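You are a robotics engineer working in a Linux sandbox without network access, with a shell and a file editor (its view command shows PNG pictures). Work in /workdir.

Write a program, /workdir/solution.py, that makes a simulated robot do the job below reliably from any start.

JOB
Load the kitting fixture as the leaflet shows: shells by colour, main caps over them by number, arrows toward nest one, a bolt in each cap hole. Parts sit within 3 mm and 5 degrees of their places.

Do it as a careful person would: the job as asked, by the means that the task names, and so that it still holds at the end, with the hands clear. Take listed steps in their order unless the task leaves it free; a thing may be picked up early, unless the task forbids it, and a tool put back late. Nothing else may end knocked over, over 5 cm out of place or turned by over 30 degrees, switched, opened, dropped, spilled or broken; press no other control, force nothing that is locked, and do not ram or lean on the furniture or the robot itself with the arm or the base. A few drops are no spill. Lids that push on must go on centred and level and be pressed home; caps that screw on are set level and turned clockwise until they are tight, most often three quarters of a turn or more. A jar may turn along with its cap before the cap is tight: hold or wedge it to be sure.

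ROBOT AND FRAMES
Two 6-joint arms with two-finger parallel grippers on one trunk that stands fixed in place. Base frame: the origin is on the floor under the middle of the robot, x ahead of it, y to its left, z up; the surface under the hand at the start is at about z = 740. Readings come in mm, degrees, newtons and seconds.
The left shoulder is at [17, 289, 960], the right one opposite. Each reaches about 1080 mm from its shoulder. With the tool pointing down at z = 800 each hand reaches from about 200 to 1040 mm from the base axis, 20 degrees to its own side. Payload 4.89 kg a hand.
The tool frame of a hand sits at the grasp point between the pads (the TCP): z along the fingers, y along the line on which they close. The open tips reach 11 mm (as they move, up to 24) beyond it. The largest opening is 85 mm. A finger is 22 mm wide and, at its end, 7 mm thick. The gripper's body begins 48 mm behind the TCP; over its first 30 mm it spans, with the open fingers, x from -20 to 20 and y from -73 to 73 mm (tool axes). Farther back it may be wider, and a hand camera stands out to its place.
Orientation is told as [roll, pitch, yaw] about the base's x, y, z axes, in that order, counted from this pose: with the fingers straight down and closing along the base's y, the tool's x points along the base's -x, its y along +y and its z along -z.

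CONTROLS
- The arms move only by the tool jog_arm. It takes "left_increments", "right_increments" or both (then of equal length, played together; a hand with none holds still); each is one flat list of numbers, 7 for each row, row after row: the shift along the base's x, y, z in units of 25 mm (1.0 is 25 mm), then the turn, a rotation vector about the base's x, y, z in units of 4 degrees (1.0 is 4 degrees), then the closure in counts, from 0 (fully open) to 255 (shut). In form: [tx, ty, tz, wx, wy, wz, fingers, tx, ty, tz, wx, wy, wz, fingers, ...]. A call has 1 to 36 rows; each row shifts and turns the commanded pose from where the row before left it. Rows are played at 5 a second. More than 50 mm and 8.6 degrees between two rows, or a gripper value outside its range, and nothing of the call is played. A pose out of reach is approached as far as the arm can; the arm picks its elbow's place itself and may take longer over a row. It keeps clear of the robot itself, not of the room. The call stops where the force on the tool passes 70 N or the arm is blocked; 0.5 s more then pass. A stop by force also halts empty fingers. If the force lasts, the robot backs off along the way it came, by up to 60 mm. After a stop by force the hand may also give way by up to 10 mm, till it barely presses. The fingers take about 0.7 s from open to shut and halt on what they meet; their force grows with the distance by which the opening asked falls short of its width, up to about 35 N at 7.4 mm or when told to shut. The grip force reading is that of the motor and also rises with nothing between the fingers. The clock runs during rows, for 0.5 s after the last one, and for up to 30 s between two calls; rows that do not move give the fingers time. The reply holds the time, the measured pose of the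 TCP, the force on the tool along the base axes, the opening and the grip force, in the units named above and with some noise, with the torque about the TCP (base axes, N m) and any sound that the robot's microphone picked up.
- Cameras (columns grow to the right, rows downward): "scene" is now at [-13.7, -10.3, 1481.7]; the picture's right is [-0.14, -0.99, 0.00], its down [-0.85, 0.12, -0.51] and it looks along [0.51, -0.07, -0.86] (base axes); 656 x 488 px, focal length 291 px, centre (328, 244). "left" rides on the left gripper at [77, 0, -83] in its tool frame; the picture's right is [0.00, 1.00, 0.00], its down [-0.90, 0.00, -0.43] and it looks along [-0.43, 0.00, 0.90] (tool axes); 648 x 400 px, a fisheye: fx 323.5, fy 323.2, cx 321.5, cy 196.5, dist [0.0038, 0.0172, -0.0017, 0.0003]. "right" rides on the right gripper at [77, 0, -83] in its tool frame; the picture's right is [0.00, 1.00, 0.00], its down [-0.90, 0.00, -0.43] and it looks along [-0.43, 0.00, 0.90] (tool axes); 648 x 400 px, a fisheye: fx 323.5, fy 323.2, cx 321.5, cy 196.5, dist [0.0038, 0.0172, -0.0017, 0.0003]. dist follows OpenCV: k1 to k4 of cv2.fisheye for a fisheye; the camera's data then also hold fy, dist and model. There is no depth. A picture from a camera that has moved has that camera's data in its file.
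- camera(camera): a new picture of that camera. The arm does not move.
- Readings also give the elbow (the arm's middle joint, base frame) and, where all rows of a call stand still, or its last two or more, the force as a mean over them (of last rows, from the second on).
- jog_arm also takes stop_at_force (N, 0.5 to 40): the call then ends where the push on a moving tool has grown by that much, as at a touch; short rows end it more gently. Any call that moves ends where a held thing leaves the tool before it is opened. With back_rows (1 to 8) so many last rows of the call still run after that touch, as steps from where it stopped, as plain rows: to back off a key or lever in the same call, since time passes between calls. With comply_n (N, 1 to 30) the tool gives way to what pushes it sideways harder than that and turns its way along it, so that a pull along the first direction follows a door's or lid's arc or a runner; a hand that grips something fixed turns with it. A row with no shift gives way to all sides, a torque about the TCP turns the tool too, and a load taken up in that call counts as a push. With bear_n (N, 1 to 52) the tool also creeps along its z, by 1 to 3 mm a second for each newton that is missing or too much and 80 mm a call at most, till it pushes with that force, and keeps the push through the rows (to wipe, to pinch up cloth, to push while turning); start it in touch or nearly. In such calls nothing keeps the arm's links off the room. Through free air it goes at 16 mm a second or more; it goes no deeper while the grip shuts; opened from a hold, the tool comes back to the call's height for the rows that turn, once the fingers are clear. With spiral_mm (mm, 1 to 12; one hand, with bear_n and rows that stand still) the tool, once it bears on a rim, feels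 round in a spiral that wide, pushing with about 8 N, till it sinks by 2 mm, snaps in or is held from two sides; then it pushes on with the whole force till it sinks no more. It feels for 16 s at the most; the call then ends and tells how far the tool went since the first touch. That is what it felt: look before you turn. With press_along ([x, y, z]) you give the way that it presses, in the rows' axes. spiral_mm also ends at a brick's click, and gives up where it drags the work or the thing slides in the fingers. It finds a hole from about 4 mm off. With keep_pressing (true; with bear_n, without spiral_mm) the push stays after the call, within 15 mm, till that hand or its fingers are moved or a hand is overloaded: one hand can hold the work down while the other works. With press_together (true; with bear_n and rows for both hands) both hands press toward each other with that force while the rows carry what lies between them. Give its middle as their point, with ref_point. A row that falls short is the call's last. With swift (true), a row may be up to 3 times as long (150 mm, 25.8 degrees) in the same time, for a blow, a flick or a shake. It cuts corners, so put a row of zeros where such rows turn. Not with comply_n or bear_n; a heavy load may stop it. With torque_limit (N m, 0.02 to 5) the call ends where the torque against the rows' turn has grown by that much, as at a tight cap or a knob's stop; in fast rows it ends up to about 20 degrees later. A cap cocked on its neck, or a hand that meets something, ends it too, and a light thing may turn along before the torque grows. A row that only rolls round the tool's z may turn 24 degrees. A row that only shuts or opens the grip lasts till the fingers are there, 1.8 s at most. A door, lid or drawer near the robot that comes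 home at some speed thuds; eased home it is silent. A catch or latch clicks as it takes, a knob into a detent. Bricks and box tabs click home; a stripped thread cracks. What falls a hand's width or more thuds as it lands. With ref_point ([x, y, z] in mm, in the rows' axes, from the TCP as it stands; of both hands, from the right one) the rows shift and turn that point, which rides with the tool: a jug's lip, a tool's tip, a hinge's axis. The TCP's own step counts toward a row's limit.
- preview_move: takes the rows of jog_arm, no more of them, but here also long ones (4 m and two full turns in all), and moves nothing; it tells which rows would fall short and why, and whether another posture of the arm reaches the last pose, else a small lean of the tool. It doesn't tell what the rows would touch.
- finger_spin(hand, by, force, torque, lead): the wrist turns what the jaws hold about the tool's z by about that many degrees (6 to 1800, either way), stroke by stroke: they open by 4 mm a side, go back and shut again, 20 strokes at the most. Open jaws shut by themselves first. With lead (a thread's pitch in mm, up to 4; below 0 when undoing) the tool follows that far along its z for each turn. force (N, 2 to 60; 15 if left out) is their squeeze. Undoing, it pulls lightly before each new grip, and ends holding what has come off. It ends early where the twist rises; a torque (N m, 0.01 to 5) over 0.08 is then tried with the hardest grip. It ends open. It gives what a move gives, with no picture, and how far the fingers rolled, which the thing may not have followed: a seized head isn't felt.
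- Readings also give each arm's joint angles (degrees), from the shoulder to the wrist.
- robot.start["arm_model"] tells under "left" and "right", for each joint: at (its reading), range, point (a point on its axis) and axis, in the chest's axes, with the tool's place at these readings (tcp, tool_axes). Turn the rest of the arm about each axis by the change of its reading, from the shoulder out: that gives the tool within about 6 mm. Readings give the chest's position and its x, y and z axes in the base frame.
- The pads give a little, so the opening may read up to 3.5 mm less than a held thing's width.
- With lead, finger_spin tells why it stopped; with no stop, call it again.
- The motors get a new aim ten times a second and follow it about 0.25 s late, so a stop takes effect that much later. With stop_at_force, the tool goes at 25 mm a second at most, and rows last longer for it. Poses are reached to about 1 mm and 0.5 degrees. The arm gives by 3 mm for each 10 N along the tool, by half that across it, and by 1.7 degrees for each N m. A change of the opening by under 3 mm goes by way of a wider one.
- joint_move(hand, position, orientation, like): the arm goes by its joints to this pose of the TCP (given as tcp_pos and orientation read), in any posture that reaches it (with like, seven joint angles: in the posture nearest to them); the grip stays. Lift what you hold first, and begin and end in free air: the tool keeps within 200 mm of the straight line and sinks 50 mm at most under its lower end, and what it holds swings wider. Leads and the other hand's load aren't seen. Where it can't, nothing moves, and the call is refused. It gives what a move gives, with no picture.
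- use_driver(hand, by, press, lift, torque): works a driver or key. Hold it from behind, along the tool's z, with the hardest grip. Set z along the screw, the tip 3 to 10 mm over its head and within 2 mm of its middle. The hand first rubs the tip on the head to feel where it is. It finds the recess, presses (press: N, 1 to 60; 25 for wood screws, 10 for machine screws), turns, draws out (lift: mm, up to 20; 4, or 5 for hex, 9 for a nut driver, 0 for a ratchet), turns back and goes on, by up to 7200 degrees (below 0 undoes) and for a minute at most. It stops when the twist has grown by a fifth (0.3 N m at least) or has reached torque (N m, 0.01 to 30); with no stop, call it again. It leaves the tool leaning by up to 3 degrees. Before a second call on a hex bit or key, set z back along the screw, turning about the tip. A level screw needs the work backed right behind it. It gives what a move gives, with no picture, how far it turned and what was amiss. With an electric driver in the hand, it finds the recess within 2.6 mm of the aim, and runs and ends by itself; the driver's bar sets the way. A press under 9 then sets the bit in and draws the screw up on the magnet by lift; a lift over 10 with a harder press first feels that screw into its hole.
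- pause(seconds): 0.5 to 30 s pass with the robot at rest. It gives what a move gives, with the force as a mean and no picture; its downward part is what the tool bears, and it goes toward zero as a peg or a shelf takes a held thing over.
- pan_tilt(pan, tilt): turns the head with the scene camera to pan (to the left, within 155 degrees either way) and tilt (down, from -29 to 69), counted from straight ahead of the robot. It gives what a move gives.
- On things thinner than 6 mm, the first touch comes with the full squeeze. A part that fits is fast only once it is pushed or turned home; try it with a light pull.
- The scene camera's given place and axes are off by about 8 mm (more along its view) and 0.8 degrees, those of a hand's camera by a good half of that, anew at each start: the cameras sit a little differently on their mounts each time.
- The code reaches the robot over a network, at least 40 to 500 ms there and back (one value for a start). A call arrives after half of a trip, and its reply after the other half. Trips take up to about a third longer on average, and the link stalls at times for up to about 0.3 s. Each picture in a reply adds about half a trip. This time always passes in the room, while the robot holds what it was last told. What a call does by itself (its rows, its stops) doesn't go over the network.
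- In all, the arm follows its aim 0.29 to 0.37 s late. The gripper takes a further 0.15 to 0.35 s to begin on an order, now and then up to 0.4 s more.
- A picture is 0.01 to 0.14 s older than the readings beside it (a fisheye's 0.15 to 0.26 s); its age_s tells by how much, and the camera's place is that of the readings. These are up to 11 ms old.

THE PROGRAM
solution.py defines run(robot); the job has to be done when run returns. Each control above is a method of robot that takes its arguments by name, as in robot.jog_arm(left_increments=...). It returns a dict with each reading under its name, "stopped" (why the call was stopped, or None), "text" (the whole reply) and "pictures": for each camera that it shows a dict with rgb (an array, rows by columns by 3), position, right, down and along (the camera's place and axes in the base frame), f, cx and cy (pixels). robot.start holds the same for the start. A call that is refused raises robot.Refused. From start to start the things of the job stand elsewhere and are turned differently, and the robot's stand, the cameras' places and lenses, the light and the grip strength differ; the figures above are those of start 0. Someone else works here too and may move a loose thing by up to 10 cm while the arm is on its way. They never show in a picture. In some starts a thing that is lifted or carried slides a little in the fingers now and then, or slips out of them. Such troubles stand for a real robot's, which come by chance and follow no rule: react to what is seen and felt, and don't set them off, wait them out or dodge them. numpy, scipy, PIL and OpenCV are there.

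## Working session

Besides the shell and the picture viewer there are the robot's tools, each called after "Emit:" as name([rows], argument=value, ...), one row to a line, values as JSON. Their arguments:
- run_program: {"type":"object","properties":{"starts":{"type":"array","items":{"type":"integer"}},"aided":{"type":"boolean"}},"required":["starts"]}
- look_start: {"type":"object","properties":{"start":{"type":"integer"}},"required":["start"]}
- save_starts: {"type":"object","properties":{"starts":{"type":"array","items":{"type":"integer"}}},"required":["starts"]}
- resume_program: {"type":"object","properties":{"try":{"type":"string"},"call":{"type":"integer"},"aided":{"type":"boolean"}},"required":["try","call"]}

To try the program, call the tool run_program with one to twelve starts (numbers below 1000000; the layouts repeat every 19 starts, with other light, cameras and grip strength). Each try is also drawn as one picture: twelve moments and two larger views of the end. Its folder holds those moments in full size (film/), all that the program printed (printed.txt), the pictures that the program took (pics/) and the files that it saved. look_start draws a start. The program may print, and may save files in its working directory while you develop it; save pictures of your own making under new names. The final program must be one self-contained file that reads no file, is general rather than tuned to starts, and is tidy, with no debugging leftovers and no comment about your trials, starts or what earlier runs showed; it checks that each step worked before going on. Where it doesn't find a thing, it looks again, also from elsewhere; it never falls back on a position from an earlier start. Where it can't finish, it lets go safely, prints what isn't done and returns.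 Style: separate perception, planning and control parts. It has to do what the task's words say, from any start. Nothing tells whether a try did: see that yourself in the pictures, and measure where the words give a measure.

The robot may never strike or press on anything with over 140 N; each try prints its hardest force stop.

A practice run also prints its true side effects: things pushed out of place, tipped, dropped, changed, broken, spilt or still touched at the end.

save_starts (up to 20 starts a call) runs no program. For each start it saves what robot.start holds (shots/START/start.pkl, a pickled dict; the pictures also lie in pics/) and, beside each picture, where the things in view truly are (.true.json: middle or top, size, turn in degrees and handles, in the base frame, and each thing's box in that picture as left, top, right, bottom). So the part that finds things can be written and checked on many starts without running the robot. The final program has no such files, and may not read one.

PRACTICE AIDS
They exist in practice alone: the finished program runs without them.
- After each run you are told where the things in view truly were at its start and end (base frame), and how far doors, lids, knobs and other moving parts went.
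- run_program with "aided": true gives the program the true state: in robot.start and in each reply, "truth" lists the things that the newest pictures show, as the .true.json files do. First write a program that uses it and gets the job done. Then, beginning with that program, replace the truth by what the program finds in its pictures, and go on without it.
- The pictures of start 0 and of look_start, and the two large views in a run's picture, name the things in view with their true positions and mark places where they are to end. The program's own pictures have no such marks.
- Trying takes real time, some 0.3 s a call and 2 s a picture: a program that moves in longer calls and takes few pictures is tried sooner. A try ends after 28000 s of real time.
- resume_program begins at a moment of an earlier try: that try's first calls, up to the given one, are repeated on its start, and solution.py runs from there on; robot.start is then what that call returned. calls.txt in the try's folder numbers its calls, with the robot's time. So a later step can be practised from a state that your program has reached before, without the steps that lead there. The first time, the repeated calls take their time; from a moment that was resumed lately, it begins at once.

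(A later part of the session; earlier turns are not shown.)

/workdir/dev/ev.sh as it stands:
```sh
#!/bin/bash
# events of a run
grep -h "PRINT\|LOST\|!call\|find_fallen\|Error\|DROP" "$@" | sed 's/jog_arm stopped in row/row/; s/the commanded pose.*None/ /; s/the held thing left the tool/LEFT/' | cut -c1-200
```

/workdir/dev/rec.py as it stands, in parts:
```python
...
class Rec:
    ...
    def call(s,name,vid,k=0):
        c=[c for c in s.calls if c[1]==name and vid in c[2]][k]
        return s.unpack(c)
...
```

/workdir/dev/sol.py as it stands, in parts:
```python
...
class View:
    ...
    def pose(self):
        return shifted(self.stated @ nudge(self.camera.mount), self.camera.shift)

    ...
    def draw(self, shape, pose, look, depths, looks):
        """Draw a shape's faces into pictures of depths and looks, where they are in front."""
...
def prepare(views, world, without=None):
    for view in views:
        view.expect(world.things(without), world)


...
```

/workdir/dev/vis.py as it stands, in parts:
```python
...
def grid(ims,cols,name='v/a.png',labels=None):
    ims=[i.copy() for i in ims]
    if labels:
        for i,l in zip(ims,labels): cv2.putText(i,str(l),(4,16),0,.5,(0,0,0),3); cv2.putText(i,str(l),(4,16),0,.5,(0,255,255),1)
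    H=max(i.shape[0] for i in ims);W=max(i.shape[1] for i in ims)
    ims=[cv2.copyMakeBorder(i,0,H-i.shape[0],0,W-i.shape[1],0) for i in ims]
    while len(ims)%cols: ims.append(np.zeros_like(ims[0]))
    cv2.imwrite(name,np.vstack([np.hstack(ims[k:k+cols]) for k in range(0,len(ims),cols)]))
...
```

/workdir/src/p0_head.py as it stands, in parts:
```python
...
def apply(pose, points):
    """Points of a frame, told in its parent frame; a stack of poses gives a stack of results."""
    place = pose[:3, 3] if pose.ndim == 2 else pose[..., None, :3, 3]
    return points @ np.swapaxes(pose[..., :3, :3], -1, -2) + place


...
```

```bash
cd /workdir && awk '$1>=422 && $1<=575' runs/014_start7/log.txt | cut -c1-215; cat > dev/ov.py <<'E'
# overlay: ov.py RUN name:id[:k] ...
from rec import *
r=Rec(sys.argv[1]); ims=[]; L=[]
for a in sys.argv[2:]:
    a=a.split(':'); name={'t':'track','f':'find_fallen','h':'find_in_hand','u':'find_upright'}[a[0]]; vid=int(a[1]); k=int(a[2]) if len(a)>2 else 0
    vs,w,p,args,T=r.call(name,vid,k); prepare(vs,w,p); v=[v for v in vs if v.id==vid][0]
    if T is None: ims.append(vis.draw(v,[],None,.75))
    else:
        d=np.linalg.norm(apply(T,p.shape.middle)-v.pose[:3,3])
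        ims.append(vis.draw(v,[(p.shape,T,(0,0,255))],(480,400),min(4,d/323*380/(2.3*p.shape.radius))))
    L.append(':'.join(a))
vis.grid(ims,min(4,len(ims)),labels=L)
E
python dev/ov.py 014_start7 f:64 f:65 f:66 t:73 f:82 f:83 f:84 t:85
```

```text
 422.5    find_fallen cap 5 [64, 65, 66] [374.2 -40.6 753.8  90.7 -10.1  -8.1] s0.72 a0.39 e0.56 n41589   2.1s
 422.5    read_cap [64, 65, 66]  [0.52, 0.56, 0.71, 0.59, 0.99]
 422.5 transfer cap 5 call 256 None 0.3s
 422.5    LOST cap 5 in pick_up [368.4 -69.  751.8]
 422.5 PRINT cap 5: no way to grip it was found
 447.9    find_fallen cap 5 [67, 68, 69] [374.5 -40.6 754.5  91.4 -11.1  -7.5] s0.69 a0.35 e0.66 n15170   2.1s
 472.4    find_fallen cap 5 [70, 71, 72] [ 374.3  -40.8  754.8  -15.  -123.7  120.2] s0.69 a0.36 e0.54 n42536   2.0s
 472.4    read_cap [70, 71, 72]  [0.48, 0.53, 0.66, 0.56, 0.96]
 472.4 transfer cap 5 call 279 ('left', '[321.3 -54.3 765.9  45.  -11.9]', 49, 69) 0.6s
 480.4    track cap 5 [73] [ 373.9  -40.8  751.8  -11.9 -121.4  121.4] s0.69 a0.27 e0.55 n12646 d [-0.1 -0.1  0.   0.   0.   0.7]  0.1s
 480.4    read_cap [73]  [0.0, 0.0, 0.0, 0.0, 0.0]
 483.6    settle [-0.5  0.   0.3]
 485.7    feel [ 0.3 -1.   0.7] F [0.4, -1.3, 0.4]
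 485.7    track cap 5 [74] [ 375.5  -39.5  751.8  -11.  -121.9  121.9] s0.64 a0.07 e0.62 n11224 d [ 2.   1.2  0.  -0.   0.   0.9]  0.1s
 488.4    close 49 48.4 misreading [0.2 0.  0.  0.5 0.  0.1] 43.2 call 287
 488.4    release [-189.3 -475.    54.6  110.4  -29.6  110.4] tool [ 374.3 -423.7  844.9   45.    60. ] fall 0.0 n 52 0.2s
 493.4    find_in_hand cap 5 [75] [ 348.  -271.6  910.5   98.5  -36.2  119.6] s0.55 a0.03 e0.77 n10840 slide [ 0.6  0.3 -0.8  0.2  0.3  0.1]  0.2s
 493.4    release [-189.3 -475.    54.6  110.4  -29.6  110.4] tool [ 374.3 -423.7  844.9   45.    60. ] fall 0.0 n 20 0.2s
 497.0    find_in_hand cap 5 [76] [ 346.4 -424.8  857.6  110.5  -29.2  111.2] s0.68 a0.28 e0.75 n10964 slide [ 0.5  0.1 -0.6  0.1  0.  -0.1]  0.2s
 500.4    settle [0.1 0.2 0.2]
 502.1    feel [0.6 0.4 2. ] F [-1.4, -0.6, -2.1]
 506.3    track cap 5 [77] [ 344.4 -422.8  794.6  110.1  -30.   110.1] s0.80 a0.47 e0.70 n4899 d [-1.7  1.5  0.  -0.  -0.  -0.5]  0.1s
 514.5 transfer cap 5 call 302 ('right', '[ 383.7 -445.9  800.2   45.   -30.5]', 24, 44) 1.1s
 518.6    track cap 5 [78] [ 344.5 -423.   794.7  110.4  -29.5  110.4] s0.53 a0.22 e0.67 n5130 d [0.2 0.  0.  0.  0.  0.6]  0.1s
 518.6    LOST cap 5 in confirm [ 369.3 -437.5  794.7]
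 518.6 PRINT cap 5: it is not where it was
 538.4    find_fallen cap 5 [79, 80, 81] [ 344.6 -422.6  797.5  109.9  -29.8  110.5] s0.68 a0.23 e0.55 n14601   2.4s
 562.6    find_fallen cap 5 [82, 83, 84] [ 344.6 -422.9  797.2  110.3  -29.5  110.7] s0.66 a0.22 e0.54 n34701   2.2s
 562.6    read_cap [82, 83, 84]  [0.0, 0.0, 0.0, 0.0, 0.0]
 562.6    track bolt [82, 83, 84] [ 365.9 -322.1  748.3    0.5   -0.6   -0.1] s0.82 a0.26 e0.71 n4529 d [-0.   0.1  0.3  0.5 -0.6 -0.1] TRUE d=[0.4 0.5 0.8] yaw=-5.0 tilt=0 0.4s
 562.6 transfer cap 5 call 328 ('right', '[ 384.1 -445.6  800.2   45.   -29.9]', 24, 44) 0.9s
 571.9    track cap 5 [85] [ 344.9 -423.1  794.7  110.4  -29.6  110.4] s0.59 a0.28 e0.75 n5079 d [ 0.3 -0.3  0.   0.   0.  -0.2]  0.1s
 571.9    LOST cap 5 in confirm [ 369.7 -437.3  794.7]
 571.9 PRINT cap 5: it is not where it was
```

View /workdir/v/a.png

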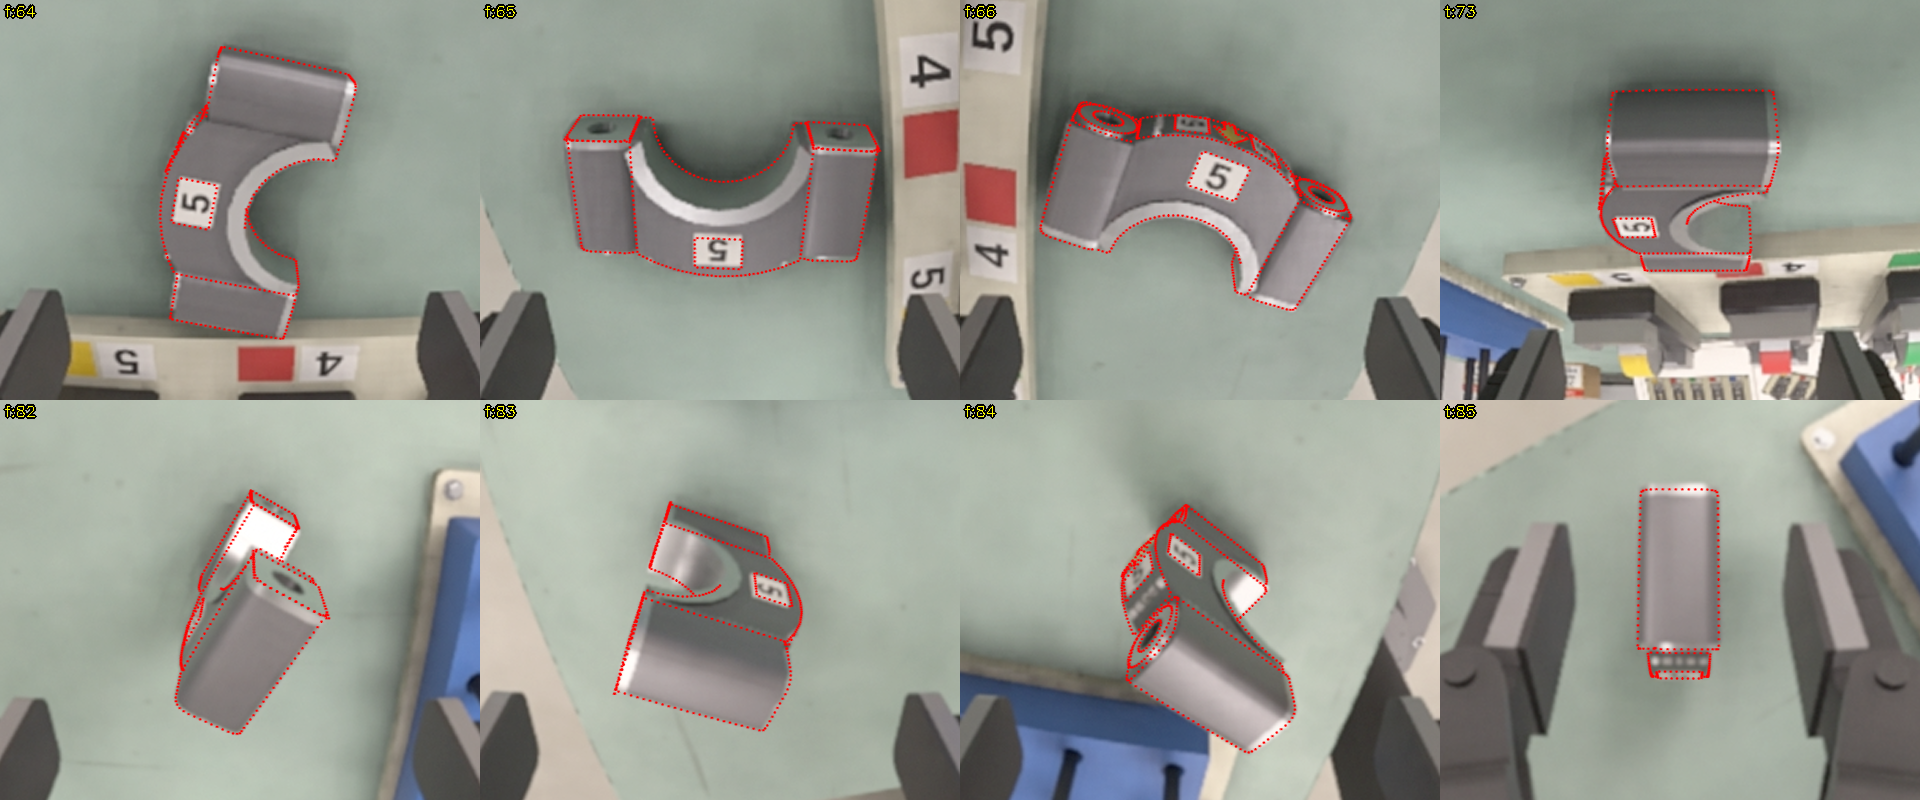

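```bash
cd /workdir && for s in 1 2 4 6 8; do echo "== $s"; dev/ev.sh runs/014_start$s/log.txt | cut -c1-170; done
```

```text
== 1
 363.4    !call 200 row 13 (right hand): LEFT;   [] [389.0, 197.3, 841.8] F [0.4, 0.8, -0.7] gap 0.0
 367.3 PRINT cap 5: it slipped out of the fingers
 367.3    LOST cap 5 in note_drop [389.7 196.3 823.1]
 391.5    find_fallen cap 5 [53, 54, 55] [441.6 302.5 740.2  -0.5   0.2 -80.5] s0.89 a0.50 e0.75 n16015   2.2s
 419.2    find_fallen cap 5 [56, 57, 58] [442.2 302.5 740.8   0.3  -0.4 -80.6] s0.89 a0.52 e0.74 n45647   2.2s
1055.5 PRINT The fixture is loaded.
== 2
 857.0 PRINT The fixture is loaded.
== 4
 741.9    LOST bolt in confirm [541.4 134.9 820.5]
 741.9    LOST bolt in put_down [541.4 134.9 820.5]
 760.9    find_fallen bolt [106, 107, 108] [540.9 134.8 774.2  -0.2   0.3  -0. ] s0.93 a0.15 e0.67 n3303  TRUE d=[ 0.2 -1.   0.7] yaw=55.0 tilt=0 3.0s
 786.7    find_fallen bolt [109, 110, 111] [541.7 135.1 774.3  -0.1  -0.3  -0.4] s0.90 a0.22 e0.68 n6853  TRUE d=[ 0.4 -0.8  0.8] yaw=55.0 tilt=0 2.7s
 909.9    LOST bolt in confirm [ 541.8 -143.7  820.5]
 909.9    LOST bolt in put_down [ 541.8 -143.7  820.5]
 928.7    find_fallen bolt [127, 128, 129] [ 530.4 -164.7  812.   -14.3   99.3   -7.6] s0.98 a0.13 e0.36 n2304   3.5s
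 955.0    find_fallen bolt [130, 131, 132] [ 540.6 -143.5  774.5   -0.3    0.3   -0.3] s0.90 a0.05 e0.61 n8193   2.2s
 997.8    LOST bolt in confirm [ 541.3 -236.9  820.5]
 997.8    LOST bolt in put_down [ 541.3 -236.9  820.5]
1016.6    find_fallen bolt [138, 139, 140] [ 541.  -236.3  774.1   -0.4    0.2    0. ] s0.93 a0.15 e0.66 n3310   4.5s
1044.1    find_fallen bolt [141, 142, 143] [ 541.7 -236.4  774.1   -0.5   -0.4   -0.1] s0.88 a0.18 e0.62 n6889   2.4s
1074.0 PRINT The fixture is loaded.
== 6
 882.1    LOST bolt in confirm [ 492.  -286.1  820.5]
 882.1    LOST bolt in put_down [ 492.  -286.1  820.5]
 900.5    find_fallen bolt [126, 127, 128] [ 491.9 -285.9  774.1    0.1   -0.3   -0.1] s0.93 a0.15 e0.66 n3282   4.8s
 928.1    find_fallen bolt [129, 130, 131] [ 491.5 -285.7  774.4    0.    -0.     0.1] s0.89 a0.24 e0.61 n6748   2.2s
 928.1    LOST bolt in confirm [ 491.6 -192.2  820.5]
 955.2    find_fallen bolt [132, 133, 134] [ 480.9 -216.   813.9  -24.2   98.8  -13.4] s0.99 a0.18 e0.29 n2325   3.7s
 981.4    find_fallen bolt [135, 136, 137] [ 491.7 -191.   774.4   -0.1   -0.1   -0.4] s0.90 a0.05 e0.63 n7865   2.4s
1012.5 PRINT The fixture is loaded.
== 8
 393.4    !call 239 row 2 (left hand): it sank and bears again, or is held from two sides None [] [536.8, -94.1, 830.6] F [0.3, 0.2, -4.2] gap 24.2
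 621.1    !call 374 row 14 (left hand): LEFT;   [] [598.9, -252.0, 862.2] F [-0.7, 0.5, -0.4] gap 0.0
 624.8 PRINT bolt: it slipped out of the fingers
 624.8    LOST bolt in note_drop [ 597.8 -251.2  813.4]
 644.8    find_fallen bolt [90, 91, 92] [ 511.6 -270.1  743.9  -54.3   25.3  -11.1] s0.88 a0.33 e0.73 n2441  TRUE d=[0.4 0.3 1.3] yaw=-43.0 tilt=60 3.5s
 672.2    find_fallen bolt [93, 94, 95] [ 511.9 -270.3  744.1  -39.7   45.3   32.5] s0.93 a0.33 e0.65 n6815  TRUE d=[0.4 0.  1.8] yaw=-43.0 tilt=60 2.8s
 846.8    LOST bolt in confirm [492.  185.1 820.5]
 846.8    LOST bolt in put_down [492.  185.1 820.5]
 865.5    find_fallen bolt [119, 120, 121] [491.8 184.6 774.1  -0.3  -0.1   0. ] s0.92 a0.13 e0.63 n3731  TRUE d=[ 0.8 -0.1  0.6] yaw=54.0 tilt=0 3.5s
 891.5    find_fallen bolt [122, 123, 124] [492.1 184.9 774.2  -0.2  -0.2  -0.6] s0.89 a0.20 e0.64 n8339  TRUE d=[0.9 0.1 0.7] yaw=54.0 tilt=0 2.8s
 936.7    LOST bolt in confirm [492.2  92.8 820.5]
 936.7    LOST bolt in put_down [492.2  92.8 820.5]
 955.7    find_fallen bolt [130, 131, 132] [482.5  72.7 809.1  -1.2  99.9   1.4] s0.97 a0.11 e0.31 n2471   2.6s
 982.4    find_fallen bolt [133, 134, 135] [491.6  92.4 774.4   0.2  -0.1   0.4] s0.89 a0.16 e0.72 n9529  TRUE d=[0.5 0.2 0.9] yaw=42.0 tilt=0 2.1s
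1028.2    LOST bolt in confirm [493.3   0.4 820.5]
1028.2    LOST bolt in put_down [493.3   0.4 820.5]
1046.7    find_fallen bolt [141, 142, 143] [483.5  79.7 796.2   3.3  97.5  -0.8] s0.99 a0.13 e0.26 n1842   2.8s
1073.0    find_fallen bolt [144, 145, 146] [ 587.7   75.5  802.7 -131.2    0.7  122.8] s0.95 a0.11 e0.31 n5002   1.6s
1073.0    LOST bolt in pick_up [541.3  75.9 799.6]
1073.0 PRINT bolt: no way to grip it was found
1103.6    find_fallen bolt [147, 148, 149] [492.8  -0.3 774.1   0.5  -0.5  -0.1] s0.82 a0.16 e0.69 n3807  TRUE d=[0.4 0.3 0.6] yaw=59.0 tilt=0 3.5s
1130.0    find_fallen bolt [150, 151, 152] [492.5  -0.6 774.2   0.3  -0.3   0. ] s0.89 a0.03 e0.62 n8270  TRUE d=[0.3 0.2 0.7] yaw=59.0 tilt=0 2.8s
1130.0    LOST bolt in confirm [491.5  92.  820.9]
1159.3    find_fallen bolt [153, 154, 155] [480.9  72.4 808.7  36.3  93.8  33.6] s0.97 a0.11 e0.33 n2451   2.5s
1187.5    find_fallen bolt [156, 157, 158] [491.9  91.7 774.5  -0.3  -0.4   0.5] s0.82 a0.12 e0.65 n10588  TRUE d=[ 0.5 -0.1  1. ] yaw=42.0 tilt=0 2.1s
1251.9    !call 682 row 7 (right hand): LEFT;   [] [574.1, 203.5, 931.8] F [0.2, -0.5, -0.2] gap 0.1
1254.3 PRINT bolt: it slipped out of the fingers
1254.3    LOST bolt in note_drop [575.2 203.8 883.9]
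1275.0    find_fallen bolt [166, 167, 168] [582.3 211.6 779.6  -2.  -27.7 164.2] s0.84 a0.16 e0.55 n4531  TRUE d=[ 2.4 11.8  3.5] yaw=-21.0 tilt=0 2.9s
1300.5    find_fallen bolt [169, 170, 171] [581.4 210.9 781.5  17.4  11.4 -83.9] s0.81 a0.18 e0.40 n9447  TRUE d=[ 1.9 10.9  5.5] yaw=-21.0 tilt=0 2.6s
1442.5 PRINT The fixture is loaded.
```

```bash
cd /workdir; ls; wc -l src/*.py; cat src/p0_head.py src/p1_models.py
```

```text
dev
pics
runs
shots
solution.py
src
src_013
start0
v
   109 src/p0_head.py
   447 src/p1_models.py
   330 src/p2_perception.py
   314 src/p3_recognition.py
   304 src/p4_planning.py
   150 src/p5_control.py
   472 src/p6_job.py
  2126 total
"""Load the main-cap kitting fixture: five shells by colour, five caps by number, ten bolts.

The file has five parts: geometry, models, perception, planning and control; the job at its
end ties them together. Lengths are in mm, angles in degrees, forces in N. A pose is a 4 x 4
matrix, in the base frame unless it is said otherwise.
"""
from collections import Counter
from contextlib import suppress
from functools import cache
from itertools import islice, product

import cv2
import numpy as np
from scipy.ndimage import gaussian_filter1d
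from scipy.optimize import linear_sum_assignment
from scipy.sparse.csgraph import dijkstra
from scipy.spatial import cKDTree
from scipy.spatial.transform import Rotation

# ======================================================================================
# Geometry
# ======================================================================================

X, Y, Z = np.eye(3)
FINGERS_DOWN = np.diag([-1.0, 1.0, -1.0])


def unit(vectors):
    return vectors / (np.linalg.norm(vectors, axis=-1, keepdims=True) + 1e-12)


def turn(rotation_vectors):
    """Rotation matrices from rotation vectors in degrees."""
    vectors = np.asarray(rotation_vectors, float)
    return Rotation.from_rotvec(vectors.reshape(-1, 3), degrees=True).as_matrix().reshape(vectors.shape + (3,))


def turn_of(axes):
    """Rotation vectors in degrees from rotation matrices."""
    return Rotation.from_matrix(axes).as_rotvec(degrees=True)


def swing(start, end):
    """The smallest rotation that takes one direction to another."""
    axis = np.cross(start, end)
    angle = np.degrees(np.arctan2(np.linalg.norm(axis), start @ end))
    if np.linalg.norm(axis) < 1e-6:
        axis = np.cross(start, np.eye(3)[np.argmin(np.abs(start))])
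    return turn(unit(axis) * angle)


def frame(place=(0, 0, 0), axes=np.eye(3)):
    """A pose, or a stack of poses, from places and axes."""
    place, axes = np.asarray(place, float), np.asarray(axes, float)
    pose = np.zeros(np.broadcast_shapes(place.shape[:-1], axes.shape[:-2]) + (4, 4))
    pose[..., :3, :3], pose[..., :3, 3], pose[..., 3, 3] = axes, place, 1
    return pose


def nudge(six):
    """The pose given by a shift and a rotation vector."""
    return frame(six[..., :3], turn(six[..., 3:]))


def shifted(pose, by):
    return frame(pose[..., :3, 3] + by, pose[..., :3, :3])


def inverse(pose):
    return np.linalg.inv(pose)


def apply(pose, points):
    """Points of a frame, told in its parent frame; a stack of poses gives a stack of results."""
    place = pose[:3, 3] if pose.ndim == 2 else pose[..., None, :3, 3]
    return points @ np.swapaxes(pose[..., :3, :3], -1, -2) + place


def apart(first, second):
    """Distance and angle between two poses."""
    step = inverse(first) @ second
    return np.linalg.norm(step[:3, 3]), np.linalg.norm(turn_of(step[:3, :3]))


def angle_to(direction, other):
    return np.degrees(np.arccos(np.clip(direction @ other, -1, 1)))


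def heading(direction):
    return np.degrees(np.arctan2(direction[..., 1], direction[..., 0]))


def wrapped(angle):
    return (angle + 180) % 360 - 180


def arc(radius, start, end, corners):
    angles = np.radians(np.linspace(start, end, corners))
    return radius * np.c_[np.cos(angles), np.sin(angles)]


def ring(radius, corners):
    return arc(radius, 0, 360, corners + 1)[:-1]


def rectangle(left, right, low, high):
    return np.array([(left, low), (right, low), (right, high), (left, high)], float)


# ======================================================================================
# Models: what the things measure and look like
# ======================================================================================

RED, GREEN, BLUE, YELLOW, TINTED, WHITE, BEIGE, BLACK, GREY, METAL, BENCH, DARK, ANY = range(13)
COLOUR_NAMES = {RED: "red", GREEN: "green", BLUE: "blue", YELLOW: "yellow"}

BENCH_Z = 740.0
PLATE_TOP = 14.0
NEST_FLOOR = 34.0
NEST_Y = (186.0, 93.0, 0.0, -93.0, -186.0)
HOLE_X = 42.9
HOLE_TOP = 48.2
RACK_FLOOR = 8.0
RACK_TOP = 43.0
RACK_HOLES = [(x, y) for y in (27.5, -27.5) for x in (-110, -55, 0, 55, 110)]
ON_EDGE = frame(axes=np.array([X, Z, -Y]).T)


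class Face:
    """A flat polygon, counter-clockwise from outside.

    For each side, `beyond` holds the normal of the next face where that has the same look, so
    that the side shows only in outline; None marks a side that always shows.
    """

    def __init__(self, corners, look, beyond=None):
        self.corners, self.look = corners, look
        self.following = np.roll(corners, -1, axis=0)
        self.normal = unit(np.cross(corners, self.following).sum(0))
        self.beyond = [-self.normal if n is None else n for n in beyond or [None] * len(corners)]

    def area_samples(self, step):
        along = unit(self.following[0] - self.corners[0])
        basis = np.array([along, np.cross(self.normal, along)])
        flat = (self.corners - self.corners[0]) @ basis.T
        low, size = flat.min(0), np.ptp(flat, axis=0)
        counts = np.ceil(size / step).astype(int)
        grid = low + (np.indices(counts).reshape(2, -1).T + 0.5) * size / counts
        inside = np.zeros(len(grid), bool)
        for (u0, v0), (u1, v1) in zip(flat, np.roll(flat, -1, axis=0)):
            if v0 != v1:
                crossing = u0 + (grid[:, 1] - v0) * (u1 - u0) / (v1 - v0)
                inside ^= ((v0 > grid[:, 1]) != (v1 > grid[:, 1])) & (grid[:, 0] < crossing)
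        points = self.corners[0] + grid[inside] @ basis
        return np.c_[points, np.tile([*self.normal, np.prod(size / counts), self.look], (len(points), 1))]

    def outline(self, step):
        """The corners with points between them, for a lens that bends straight lines."""
        counts = np.ceil(np.linalg.norm(self.following - self.corners, axis=1) / step).astype(int)
        return np.vstack([np.linspace(*side, endpoint=False) for side in zip(self.corners, self.following, counts)])

    def edge_samples(self, step):
        rows = []
        for start, end, beyond in zip(self.corners, self.following, self.beyond):
            length = np.linalg.norm(end - start)
            count = int(np.ceil(length / step))
            points = start + np.outer((np.arange(count) + 0.5) / count, end - start)
            shared = [*unit(end - start), *self.normal, *beyond, length / count, self.look]
            rows.append(np.c_[points, np.tile(shared, (count, 1))])
        return np.vstack(rows)


def sticker(outline, look, pose):
    """One face in the x-y plane of a pose."""
    return [Face(apply(pose, np.c_[outline, np.zeros(len(outline))]), look)]


def prism(outline, low, high, look, pose=frame(), wall_looks=None, ends=(True, True)):
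    """The faces of a counter-clockwise outline drawn out along the z of a pose."""
    count = len(outline)
    looks = wall_looks or [look] * count
    bottom, top = (apply(pose, np.c_[outline, np.full(count, z)]) for z in (low, high))
    up = pose[:3, 2]
    sides = np.roll(bottom, -1, axis=0) - bottom
    walls = unit(np.cross(sides, up))
    faces = []
    for i in range(count):
        before, after = i - 1, (i + 1) % count
        beyond = [-up if looks[i] == look else None, None, up if looks[i] == look else None, None]
        for slot, other, bend in ((1, after, sides[after] @ walls[i]), (3, before, sides[i] @ walls[before])):
            if looks[other] == looks[i]:
                beyond[slot] = walls[other] if bend < 0 else walls[i]
        faces.append(Face(np.array([bottom[i], bottom[after], top[after], top[i]]), looks[i], beyond))
    if ends[0]:
        faces.append(Face(bottom[::-1], look, list(np.roll(walls[::-1], -1, axis=0))))
    if ends[1]:
        faces.append(Face(top, look, list(walls)))
    return faces


def block(left, right, near, far, low, high, look):
    return prism(rectangle(left, right, near, far), low, high, look)


def rounded(left, right, near, far, radius):
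    centres = rectangle(left + radius, right - radius, near + radius, far - radius)
    return np.vstack([centre + arc(radius, 180 + 90 * i, 270 + 90 * i, 3) for i, centre in enumerate(centres)])


class Shape:
    """A rigid thing, sampled into points on its faces and points on its edges.

    Its poses leave open by which of the `spins` it is turned about its z.
    """

    def __init__(self, body, stickers=(), step=2.0, spins=(0,)):
        self.spins = frame(axes=turn(np.outer(spins, Z)))
        area = np.vstack([face.area_samples(step) for face in body])
        marked = np.zeros(len(area), bool)
        if stickers:
            marks = np.vstack([face.area_samples(step) for face in stickers])
            area = area[cKDTree(marks[:, :3]).query(area[:, :3])[0] > 0.9 * step]
            marked = np.r_[np.zeros(len(area), bool), np.ones(len(marks), bool)]
            area = np.vstack([area, marks])
        self.points, self.normals, self.areas = area[:, :3], area[:, 3:6], area[:, 6]
        self.looks = area[:, 7].astype(int)
        self.telling = np.where(marked | (self.looks < TINTED), 3.0, 1.0)
        self.faces = [*body, *stickers]
        outlines = [face.outline(12) for face in self.faces]
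        self.outlines, self.starts = np.vstack(outlines), np.cumsum([0, *map(len, outlines)])
        self.planes = np.array([(*face.normal, -face.normal @ face.corners[0]) for face in self.faces])
        edges = np.vstack([face.edge_samples(step) for face in self.faces])
        self.edge_points, self.edge_ways, self.edge_normals, self.edge_beyond = np.split(edges[:, :12], 4, axis=1)
        self.edge_lengths, self.edge_looks = edges[:, 12], edges[:, 13].astype(int)
        corners = np.vstack([face.corners for face in body])
        self.corners = np.unique(corners.round(2), axis=0)
        self.middle = (corners.min(0) + corners.max(0)) / 2
        self.radius = np.linalg.norm(corners - self.middle, axis=1).max()
        outline = np.unique(self.edge_points.round(1), axis=0)
        self.solid = np.vstack([self.points, outline])

    def probes(self, count):
        """Evenly drawn indices of face points, and the weight that each stands for."""
        total = np.cumsum(self.areas * self.telling)
        jitter = np.random.default_rng(count).random(count)
        return np.searchsorted(total, (np.arange(count) + jitter) / count * total[-1]), total[-1] / count


def shell_shape(colour):
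    """Origin on the axis of the arch, x along its chord, z toward its crown."""
    outside = np.vstack([arc(26.5, 0, 33, 4)[:-1], arc(26.5, 33, 147, 13), arc(26.5, 147, 180, 4)[1:]])
    outline = np.vstack([outside, arc(24, 180, 0, 13)])
    looks = [colour if 3 <= i < 15 else METAL for i in range(len(outline))]
    return Shape(prism(outline, -9.5, 9.5, METAL, ON_EDGE, looks), step=1.5)


def on_crown(angle, radius):
    """A pose on a cap's crown, with z along the outward normal."""
    return frame(axes=turn(angle * Y)) @ frame(radius * Z)


# The numbers on a cap, two on its crown and one on each flank; each reads upward along its x.
CAP_LABELS = [on_crown(-14.2, 58.4), on_crown(14.2, 58.4)] + [
    frame((0, side * 11.4, 45.8), np.array([Z, side * X, side * Y]).T) for side in (-1, 1)]
CAP_ARROW = np.array([(-2.2, -10), (2.2, -10), (2.2, -1.3), (7, -1.3), (0, 9.7), (-7, -1.3), (-2.2, -1.3)])


def cap_shape():
    """Origin in the middle of the parting face, x through the holes, y along the arrow."""
    outline = np.vstack([[(31.5, 0)], arc(57.9, 57, 123, 9), [(-31.5, 0)], arc(26.5, 180, 0, 13)])
    bridge = prism(outline, -10, 10, GREY, ON_EDGE, [METAL if 0 < i < 9 else GREY for i in range(len(outline))])
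    body = [face for face in bridge if np.abs(face.corners[:, 0]).min() < 31]
    stickers = sticker(CAP_ARROW, YELLOW, frame(58.4 * Z))
    for side, top, flank in zip((-1, 1), CAP_LABELS[:2], CAP_LABELS[2:]):
        boss = frame(side * HOLE_X * X)
        walls = prism(rounded(-11.75, 11.75, -11.75, 11.75, 4), 0, HOLE_TOP - 1, METAL, boss, [GREY] * 12, (False, True))
        body += [face for face in walls if face.normal[0] * side > -0.9]
        body += sticker(rectangle(-11.75, 11.75, -11.75, 11.75), METAL, boss @ frame(axes=FINGERS_DOWN))
        body += sticker(ring(11, 16), METAL, shifted(boss, HOLE_TOP * Z))
        stickers += sticker(ring(5.7, 12), BLACK, shifted(boss, HOLE_TOP * Z))
        stickers += sticker(rectangle(-6, 6, -7.75, 7.75), WHITE, top) + sticker(rectangle(-7, 7, -9, 9), WHITE, flank)
    return Shape(body, stickers)


def bolt_shape():
    """Origin at the tip, z toward the head."""
    thread = prism(ring(4.9, 12), 0.5, 30, DARK)
    shank = prism(ring(4.35, 12), 30, 80.9, BLACK, ends=(False, False))
    flange = prism(ring(10.2, 18), 80.9, 83.2, BLACK)
    head = prism(ring(8.4, 6), 83.2, 92.5, DARK, ends=(False, True))
    return Shape(thread + shank + flange + head, step=1.5, spins=range(0, 60, 10))


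PATCH_PLACES = [np.array([-85, y - 15, PLATE_TOP + 1]) for y in NEST_Y]
LABEL_PLACES = [np.array([-85, y + 15, PLATE_TOP + 1]) for y in NEST_Y]
FIELD = rectangle(-11, 11, -13, 13)


def patches_shape(colours):
    return Shape([sticker(FIELD, colour, frame(place))[0] for colour, place in zip(colours, PATCH_PLACES)])


def fixture_shape(colours):
    """Origin on the bench under the middle nest, x along the nests, y toward nest one."""
    body = prism(rounded(-100, 90, -246, 246, 8), 0, PLATE_TOP, BEIGE, ends=(False, True))
    stickers = []
    for y, colour, patch, label in zip(NEST_Y, colours, PATCH_PLACES, LABEL_PLACES):
        body += block(-68, 68, y - 28, y + 28, PLATE_TOP, NEST_FLOOR, BLACK)
        body += prism(arc(24, 0, 180, 11), -8.3, 8.3, METAL, frame((0, y, NEST_FLOOR)) @ ON_EDGE)
        for way in (-1, 1):
            body += block(*sorted((way * 57, way * 66)), y - 22, y + 22, NEST_FLOOR, NEST_FLOOR + 14, METAL)
            for side in (-1, 1):
                cheek = sorted((y + side * 12.5, y + side * 22))
                body += block(*sorted((way * 38, way * 57)), *cheek, NEST_FLOOR, NEST_FLOOR + 14, METAL)
                lug = sorted((y + side * 12.3, y + side * 15))
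                body += block(*sorted((way * 20, way * 26)), *lug, NEST_FLOOR, NEST_FLOOR + 6, METAL)
        stickers += sticker(FIELD, colour, frame(patch)) + sticker(FIELD, WHITE, frame(label))
    shape = Shape(body, stickers)
    beside = np.abs(shape.points[:, 1, None] - np.array(NEST_Y)).min(1) > 28
    covered = ~beside & (np.abs(shape.points[:, 0]) < 68) & (np.abs(shape.points[:, 2] - PLATE_TOP) < 0.1)
    shape.areas[covered] = 0
    return shape


def rack_shape():
    """Origin on the bench under its middle, x along its rows."""
    foot = prism(rounded(-150, 150, -52, 52, 8), 0, RACK_FLOOR, BEIGE, ends=(False, True))
    holes = [sticker(ring(5.5, 12), BLACK, frame((x, y, RACK_TOP + 0.1)))[0] for x, y in RACK_HOLES]
    shape = Shape(foot + prism(rectangle(-128, 128, -44, 44), RACK_FLOOR, RACK_TOP, BLUE, ends=(False, True)), holes)
    under = (np.abs(shape.points[:, :2]) < (128, 44)).all(1) & (shape.looks == BEIGE)
    shape.areas[under] = 0
    return shape


def leaflet_shape():
    """The leaning board on its stand. Origin in the middle of its foot, x toward its back."""
    outline = np.array([(0, 0), (195, 0), (156, 264), (152, 264)], float)
    return Shape(prism(outline, -212, 212, WHITE, ON_EDGE), step=3.0)


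def finger_reach(gap):
    """How far the finger tips stand beyond the TCP at an opening."""
    return np.interp(gap, (20, 35, 52, 85), (24.2, 23.0, 20.6, 11.0))


@cache
def gripper_shape(gap):
    """The fingers and palm at an opening, as the hand's own camera sees them; in the tool frame."""
    tip, inner = finger_reach(gap), gap / 2
    body = block(-20, 20, -36, 36, -80, -50, ANY)
    for way in (90, 270):
        side = frame(axes=turn(way * Z)) @ ON_EDGE
        backing = [(inner + 7, tip - 44), (inner + 14, tip - 44), (inner + 14, tip - 11), (inner + 7, tip - 4)]
        elbow = min(inner + 50, 75)
        knuckle = [(inner + 2, tip - 46), (14, -50), (14, -72), (elbow, -72), (elbow, -60),
                   (inner + 32, tip - 42), (inner + 14, tip - 35), (inner + 3, tip - 37.5)]
        body += prism(rectangle(inner, inner + 7, tip - 37.5, tip), -11, 11, ANY, side)
        body += prism(np.array(backing), -8, 8, ANY, side) + prism(np.array(knuckle), -11, 11, ANY, side)
        body += prism(np.array([(12, -72), (inner + 16, tip - 52), (inner + 1, tip - 42), (6, -60)]), -19, 19, ANY, side)
    return Shape(body, step=20)


def box_points(left, right, near, far, low, high, step):
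    """Points on the surface of a box."""
    sides = [np.linspace(a, b, int(np.ceil((b - a) / step)) + 1) for a, b in ((left, right), (near, far), (low, high))]
    points = np.stack(np.meshgrid(*sides), -1).reshape(-1, 3)
    return points[np.isclose(points, (left, near, low)).any(1) | np.isclose(points, (right, far, high)).any(1)]


HAND_BOXES = [(-42, 42, -42, 42, -190, -70), (42, 94, -28, 28, -130, -72), (-54, -42, -20, 20, -150, -76),
              (-60, 60, -60, 60, -300, -190)]
HAND_POINTS = np.vstack([box_points(*box, 16) for box in HAND_BOXES])


@cache
def hand_points(*gaps):
    """Points on the whole hand, with its fingers at each of the openings; in the tool frame."""
    points = [HAND_POINTS]
    for gap in gaps:
        tip, inner = finger_reach(gap), gap / 2
        finger = np.vstack([box_points(-11, 11, inner, inner + 7, tip - 36, tip, 6),
                            box_points(-8, 8, inner + 7, inner + 14, tip - 40, tip - 7, 8),
                            box_points(-18, 18, inner + 2, inner + 33, -60, tip - 41, 12),
                            box_points(-20, 20, 0, min(inner + 56, 75), -100, -58, 16)])
        points += [finger, finger * (1, -1, 1)]
    return np.vstack(points)


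class Kind:
    """What all parts of one kind share.

    rests: ways to lie on the bench, upright first; spins: turns about z that change nothing;
    entry: how far over its seat it is still free; may_fall: how far over its seat, and over the
    bench, it may be let go; push: the force that is enough to bring it home.
    """

    def __init__(self, rests, spins, entry, may_fall, push):
        self.rests, self.spins, self.entry = turn(np.array(rests)), spins, entry
        self.may_fall, self.push = may_fall, push


SHELL = Kind([0 * X, 90 * X, -90 * X, 180 * X], (0, 180), 14, (0, 14), 6)
CAP = Kind([0 * X, 90 * Y, -90 * Y, 90 * X, -90 * X, 165 * Y, -165 * Y], (0,), 19, (0, 3), 12)
BOLT = Kind([85.7 * Y], range(0, 360, 30), HOLE_TOP + 5, (30, 4), 6)


class Part:
    """A loose thing. Its label is a shell's colour or a cap's number; its pose is None while it is
    lost or in a hand, and `last_seen` is where it was."""

    def __init__(self, kind, shape, label=None):
        self.kind, self.shape, self.label = kind, shape, label
        self.pose = self.last_seen = None

    def __str__(self):
        if self.kind is SHELL:
            return f"{COLOUR_NAMES[self.label]} shell"
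        return f"cap {self.label}" if self.kind is CAP else "bolt"

    @property
    def lies_flat(self):
        return abs(apply(self.pose, self.shape.corners)[:, 2].min() - BENCH_Z) < 0.001

    def lose(self, near=None):
        self.last_seen, self.pose = apply(self.pose, self.shape.middle) if near is None else near, None


class Terrain:
    """The height of whatever stands on the bench, on a grid."""

    CELL, CORNER, SIZE = 2.0, np.array([0.0, -960.0]), (600, 960)

    def __init__(self, heights):
        self.heights, self.grown = heights, {0: heights}

    @classmethod
    def cells(cls, points):
        index = np.clip(((points[..., :2] - cls.CORNER) / cls.CELL).astype(int), 0, np.array(cls.SIZE) - 1)
        return index[..., 0], index[..., 1]

    @classmethod
    def places(cls):
        return (np.moveaxis(np.indices(cls.SIZE), 0, -1) + 0.5) * cls.CELL + cls.CORNER

    def with_things(self, things):
        heights = self.heights.copy()
        for shape, pose, _ in things:
            points = apply(pose, shape.solid)
            np.maximum.at(heights, self.cells(points), points[:, 2].astype(np.float32))
        return Terrain(cv2.morphologyEx(heights, cv2.MORPH_CLOSE, np.ones((3, 3), np.uint8)))

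    def at(self, points, margin=0):
        """The greatest height within a margin of each point, or the least for a margin below zero."""
        if margin not in self.grown:
            disc = cv2.getStructuringElement(cv2.MORPH_ELLIPSE, (2 * round(abs(margin) / self.CELL) + 1,) * 2)
            self.grown[margin] = (cv2.dilate if margin > 0 else cv2.erode)(self.heights, disc)
        return self.grown[margin][self.cells(points)]

    def clearance(self, poses, points, margin):
        """How far a body could sink at each pose before it touches."""
        placed = apply(poses.astype(np.float32), points.astype(np.float32))
        return (placed[..., 2] - self.at(placed, margin)).min(-1)


class World:
    """What is known of the bench: the fixed things, the parts, and where the parts belong."""

    WORK_DEPTH = 380

    def __init__(self):
        self.fixed = {}
        self.parts, self.colours, self.digits = [], [], []
        self.inland = np.full(Terrain.SIZE, np.inf, np.float32)
        self.ground = Terrain(np.full(Terrain.SIZE, BENCH_Z, np.float32))

    @property
    def fixture(self):
        return self.fixed["fixture"][1]

    def set_bench(self, corners):
        """Keep the bench's outline; behind the work area stand stock and the back wall."""
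        mask = np.zeros(Terrain.SIZE, np.uint8)
        cv2.fillConvexPoly(mask, np.int32(Terrain.cells(corners)).T[:, ::-1].copy(), 1)
        behind = (Terrain.places() - self.fixture[:2, 3]) @ self.fixture[:2, 0] - self.WORK_DEPTH
        mask[behind > 0] = 0
        self.inland = cv2.distanceTransform(mask, cv2.DIST_L2, 3) * Terrain.CELL
        heights = BENCH_Z + 140 * (behind > 0) + 900 * (behind > 110)
        self.ground = Terrain(heights.astype(np.float32)).with_things(self.fixed.values())

    def from_edge(self, points):
        """How far points lie inside the bench's outline."""
        return self.inland[Terrain.cells(points)]

    def loose(self, without=None):
        return [(p.shape, p.pose, None) for p in self.parts if p is not without and p.pose is not None]

    def things(self, without=None):
        return [*self.fixed.values(), *self.loose(without)]

    def terrain(self, without=None):
        return self.ground.with_things(self.loose(without))

    def of_kind(self, kind):
        return [part for part in self.parts if part.kind is kind]

    def nest(self, index):
        return self.fixture @ frame((0, NEST_Y[index], NEST_FLOOR))

    def holes(self):
        """The seats of the bolts in the caps that are in place, the far row first."""
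        caps = sorted((cap for cap in self.of_kind(CAP) if self.is_seated(cap)), key=lambda cap: cap.label)
        mouths = [apply(cap.pose, (x, 0, HOLE_TOP)) for x in (HOLE_X, -HOLE_X) for cap in caps]
        return [frame((x, y, BENCH_Z + NEST_FLOOR), self.fixture[:3, :3]) for x, y, _ in mouths]

    def in_nest(self, index):
        parts = [part for part in self.parts if part.pose is not None]
        return [part for part in parts if np.all(np.abs((inverse(self.nest(index)) @ part.pose)[:2, 3]) < (60, 30))]

    def is_over_fixture(self, point):
        return np.all(np.abs(apply(inverse(self.fixture), point)[:2]) < (100, 250))

    def rack_holes(self):
        return [self.fixed["rack"][1] @ frame((x, y, RACK_FLOOR)) for x, y in RACK_HOLES]

    def seats(self, part):
        """All places where a part would be right."""
        if part.kind is SHELL:
            return [self.nest(i) for i, colour in enumerate(self.colours) if colour == part.label]
        if part.kind is CAP:
            return [self.nest(part.label - 1)] if part.label else []
        return self.holes()

    def ready_seats(self, part):
        """The seats that a part may go to now; a cap has to wait for the shell under it."""
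        if part.kind is CAP and not any(p.kind is SHELL and self.is_seated(p) for p in self.in_nest(part.label - 1)):
            return []
        return self.seats(part)

    def vacant(self, seats, part):
        others = [p.pose[:3, 3] for p in self.of_kind(part.kind) if p is not part and p.pose is not None]
        return [seat for seat in seats if all(np.linalg.norm(seat[:3, 3] - other) > 12 for other in others)]

    def is_seated(self, part):
        return part.pose is not None and any(sits_at(part, seat) for seat in self.seats(part))


def sits_at(part, seat):
    """Whether a part is in a seat, with room to spare on the 3 mm and 5 degrees that are allowed."""
    offset = inverse(seat) @ part.pose
    if part.kind is BOLT:
        entry = apply(offset, HOLE_TOP * Z) - HOLE_TOP * Z
        return np.linalg.norm(entry) < 3.5 and angle_to(offset[:3, 2], Z) < 6
    turned = min(apart(frame(axes=turn(spin * Z)), offset)[1] for spin in part.kind.spins)
    return np.linalg.norm(apply(offset, part.shape.middle) - part.shape.middle) < 2.4 and turned < 4
```

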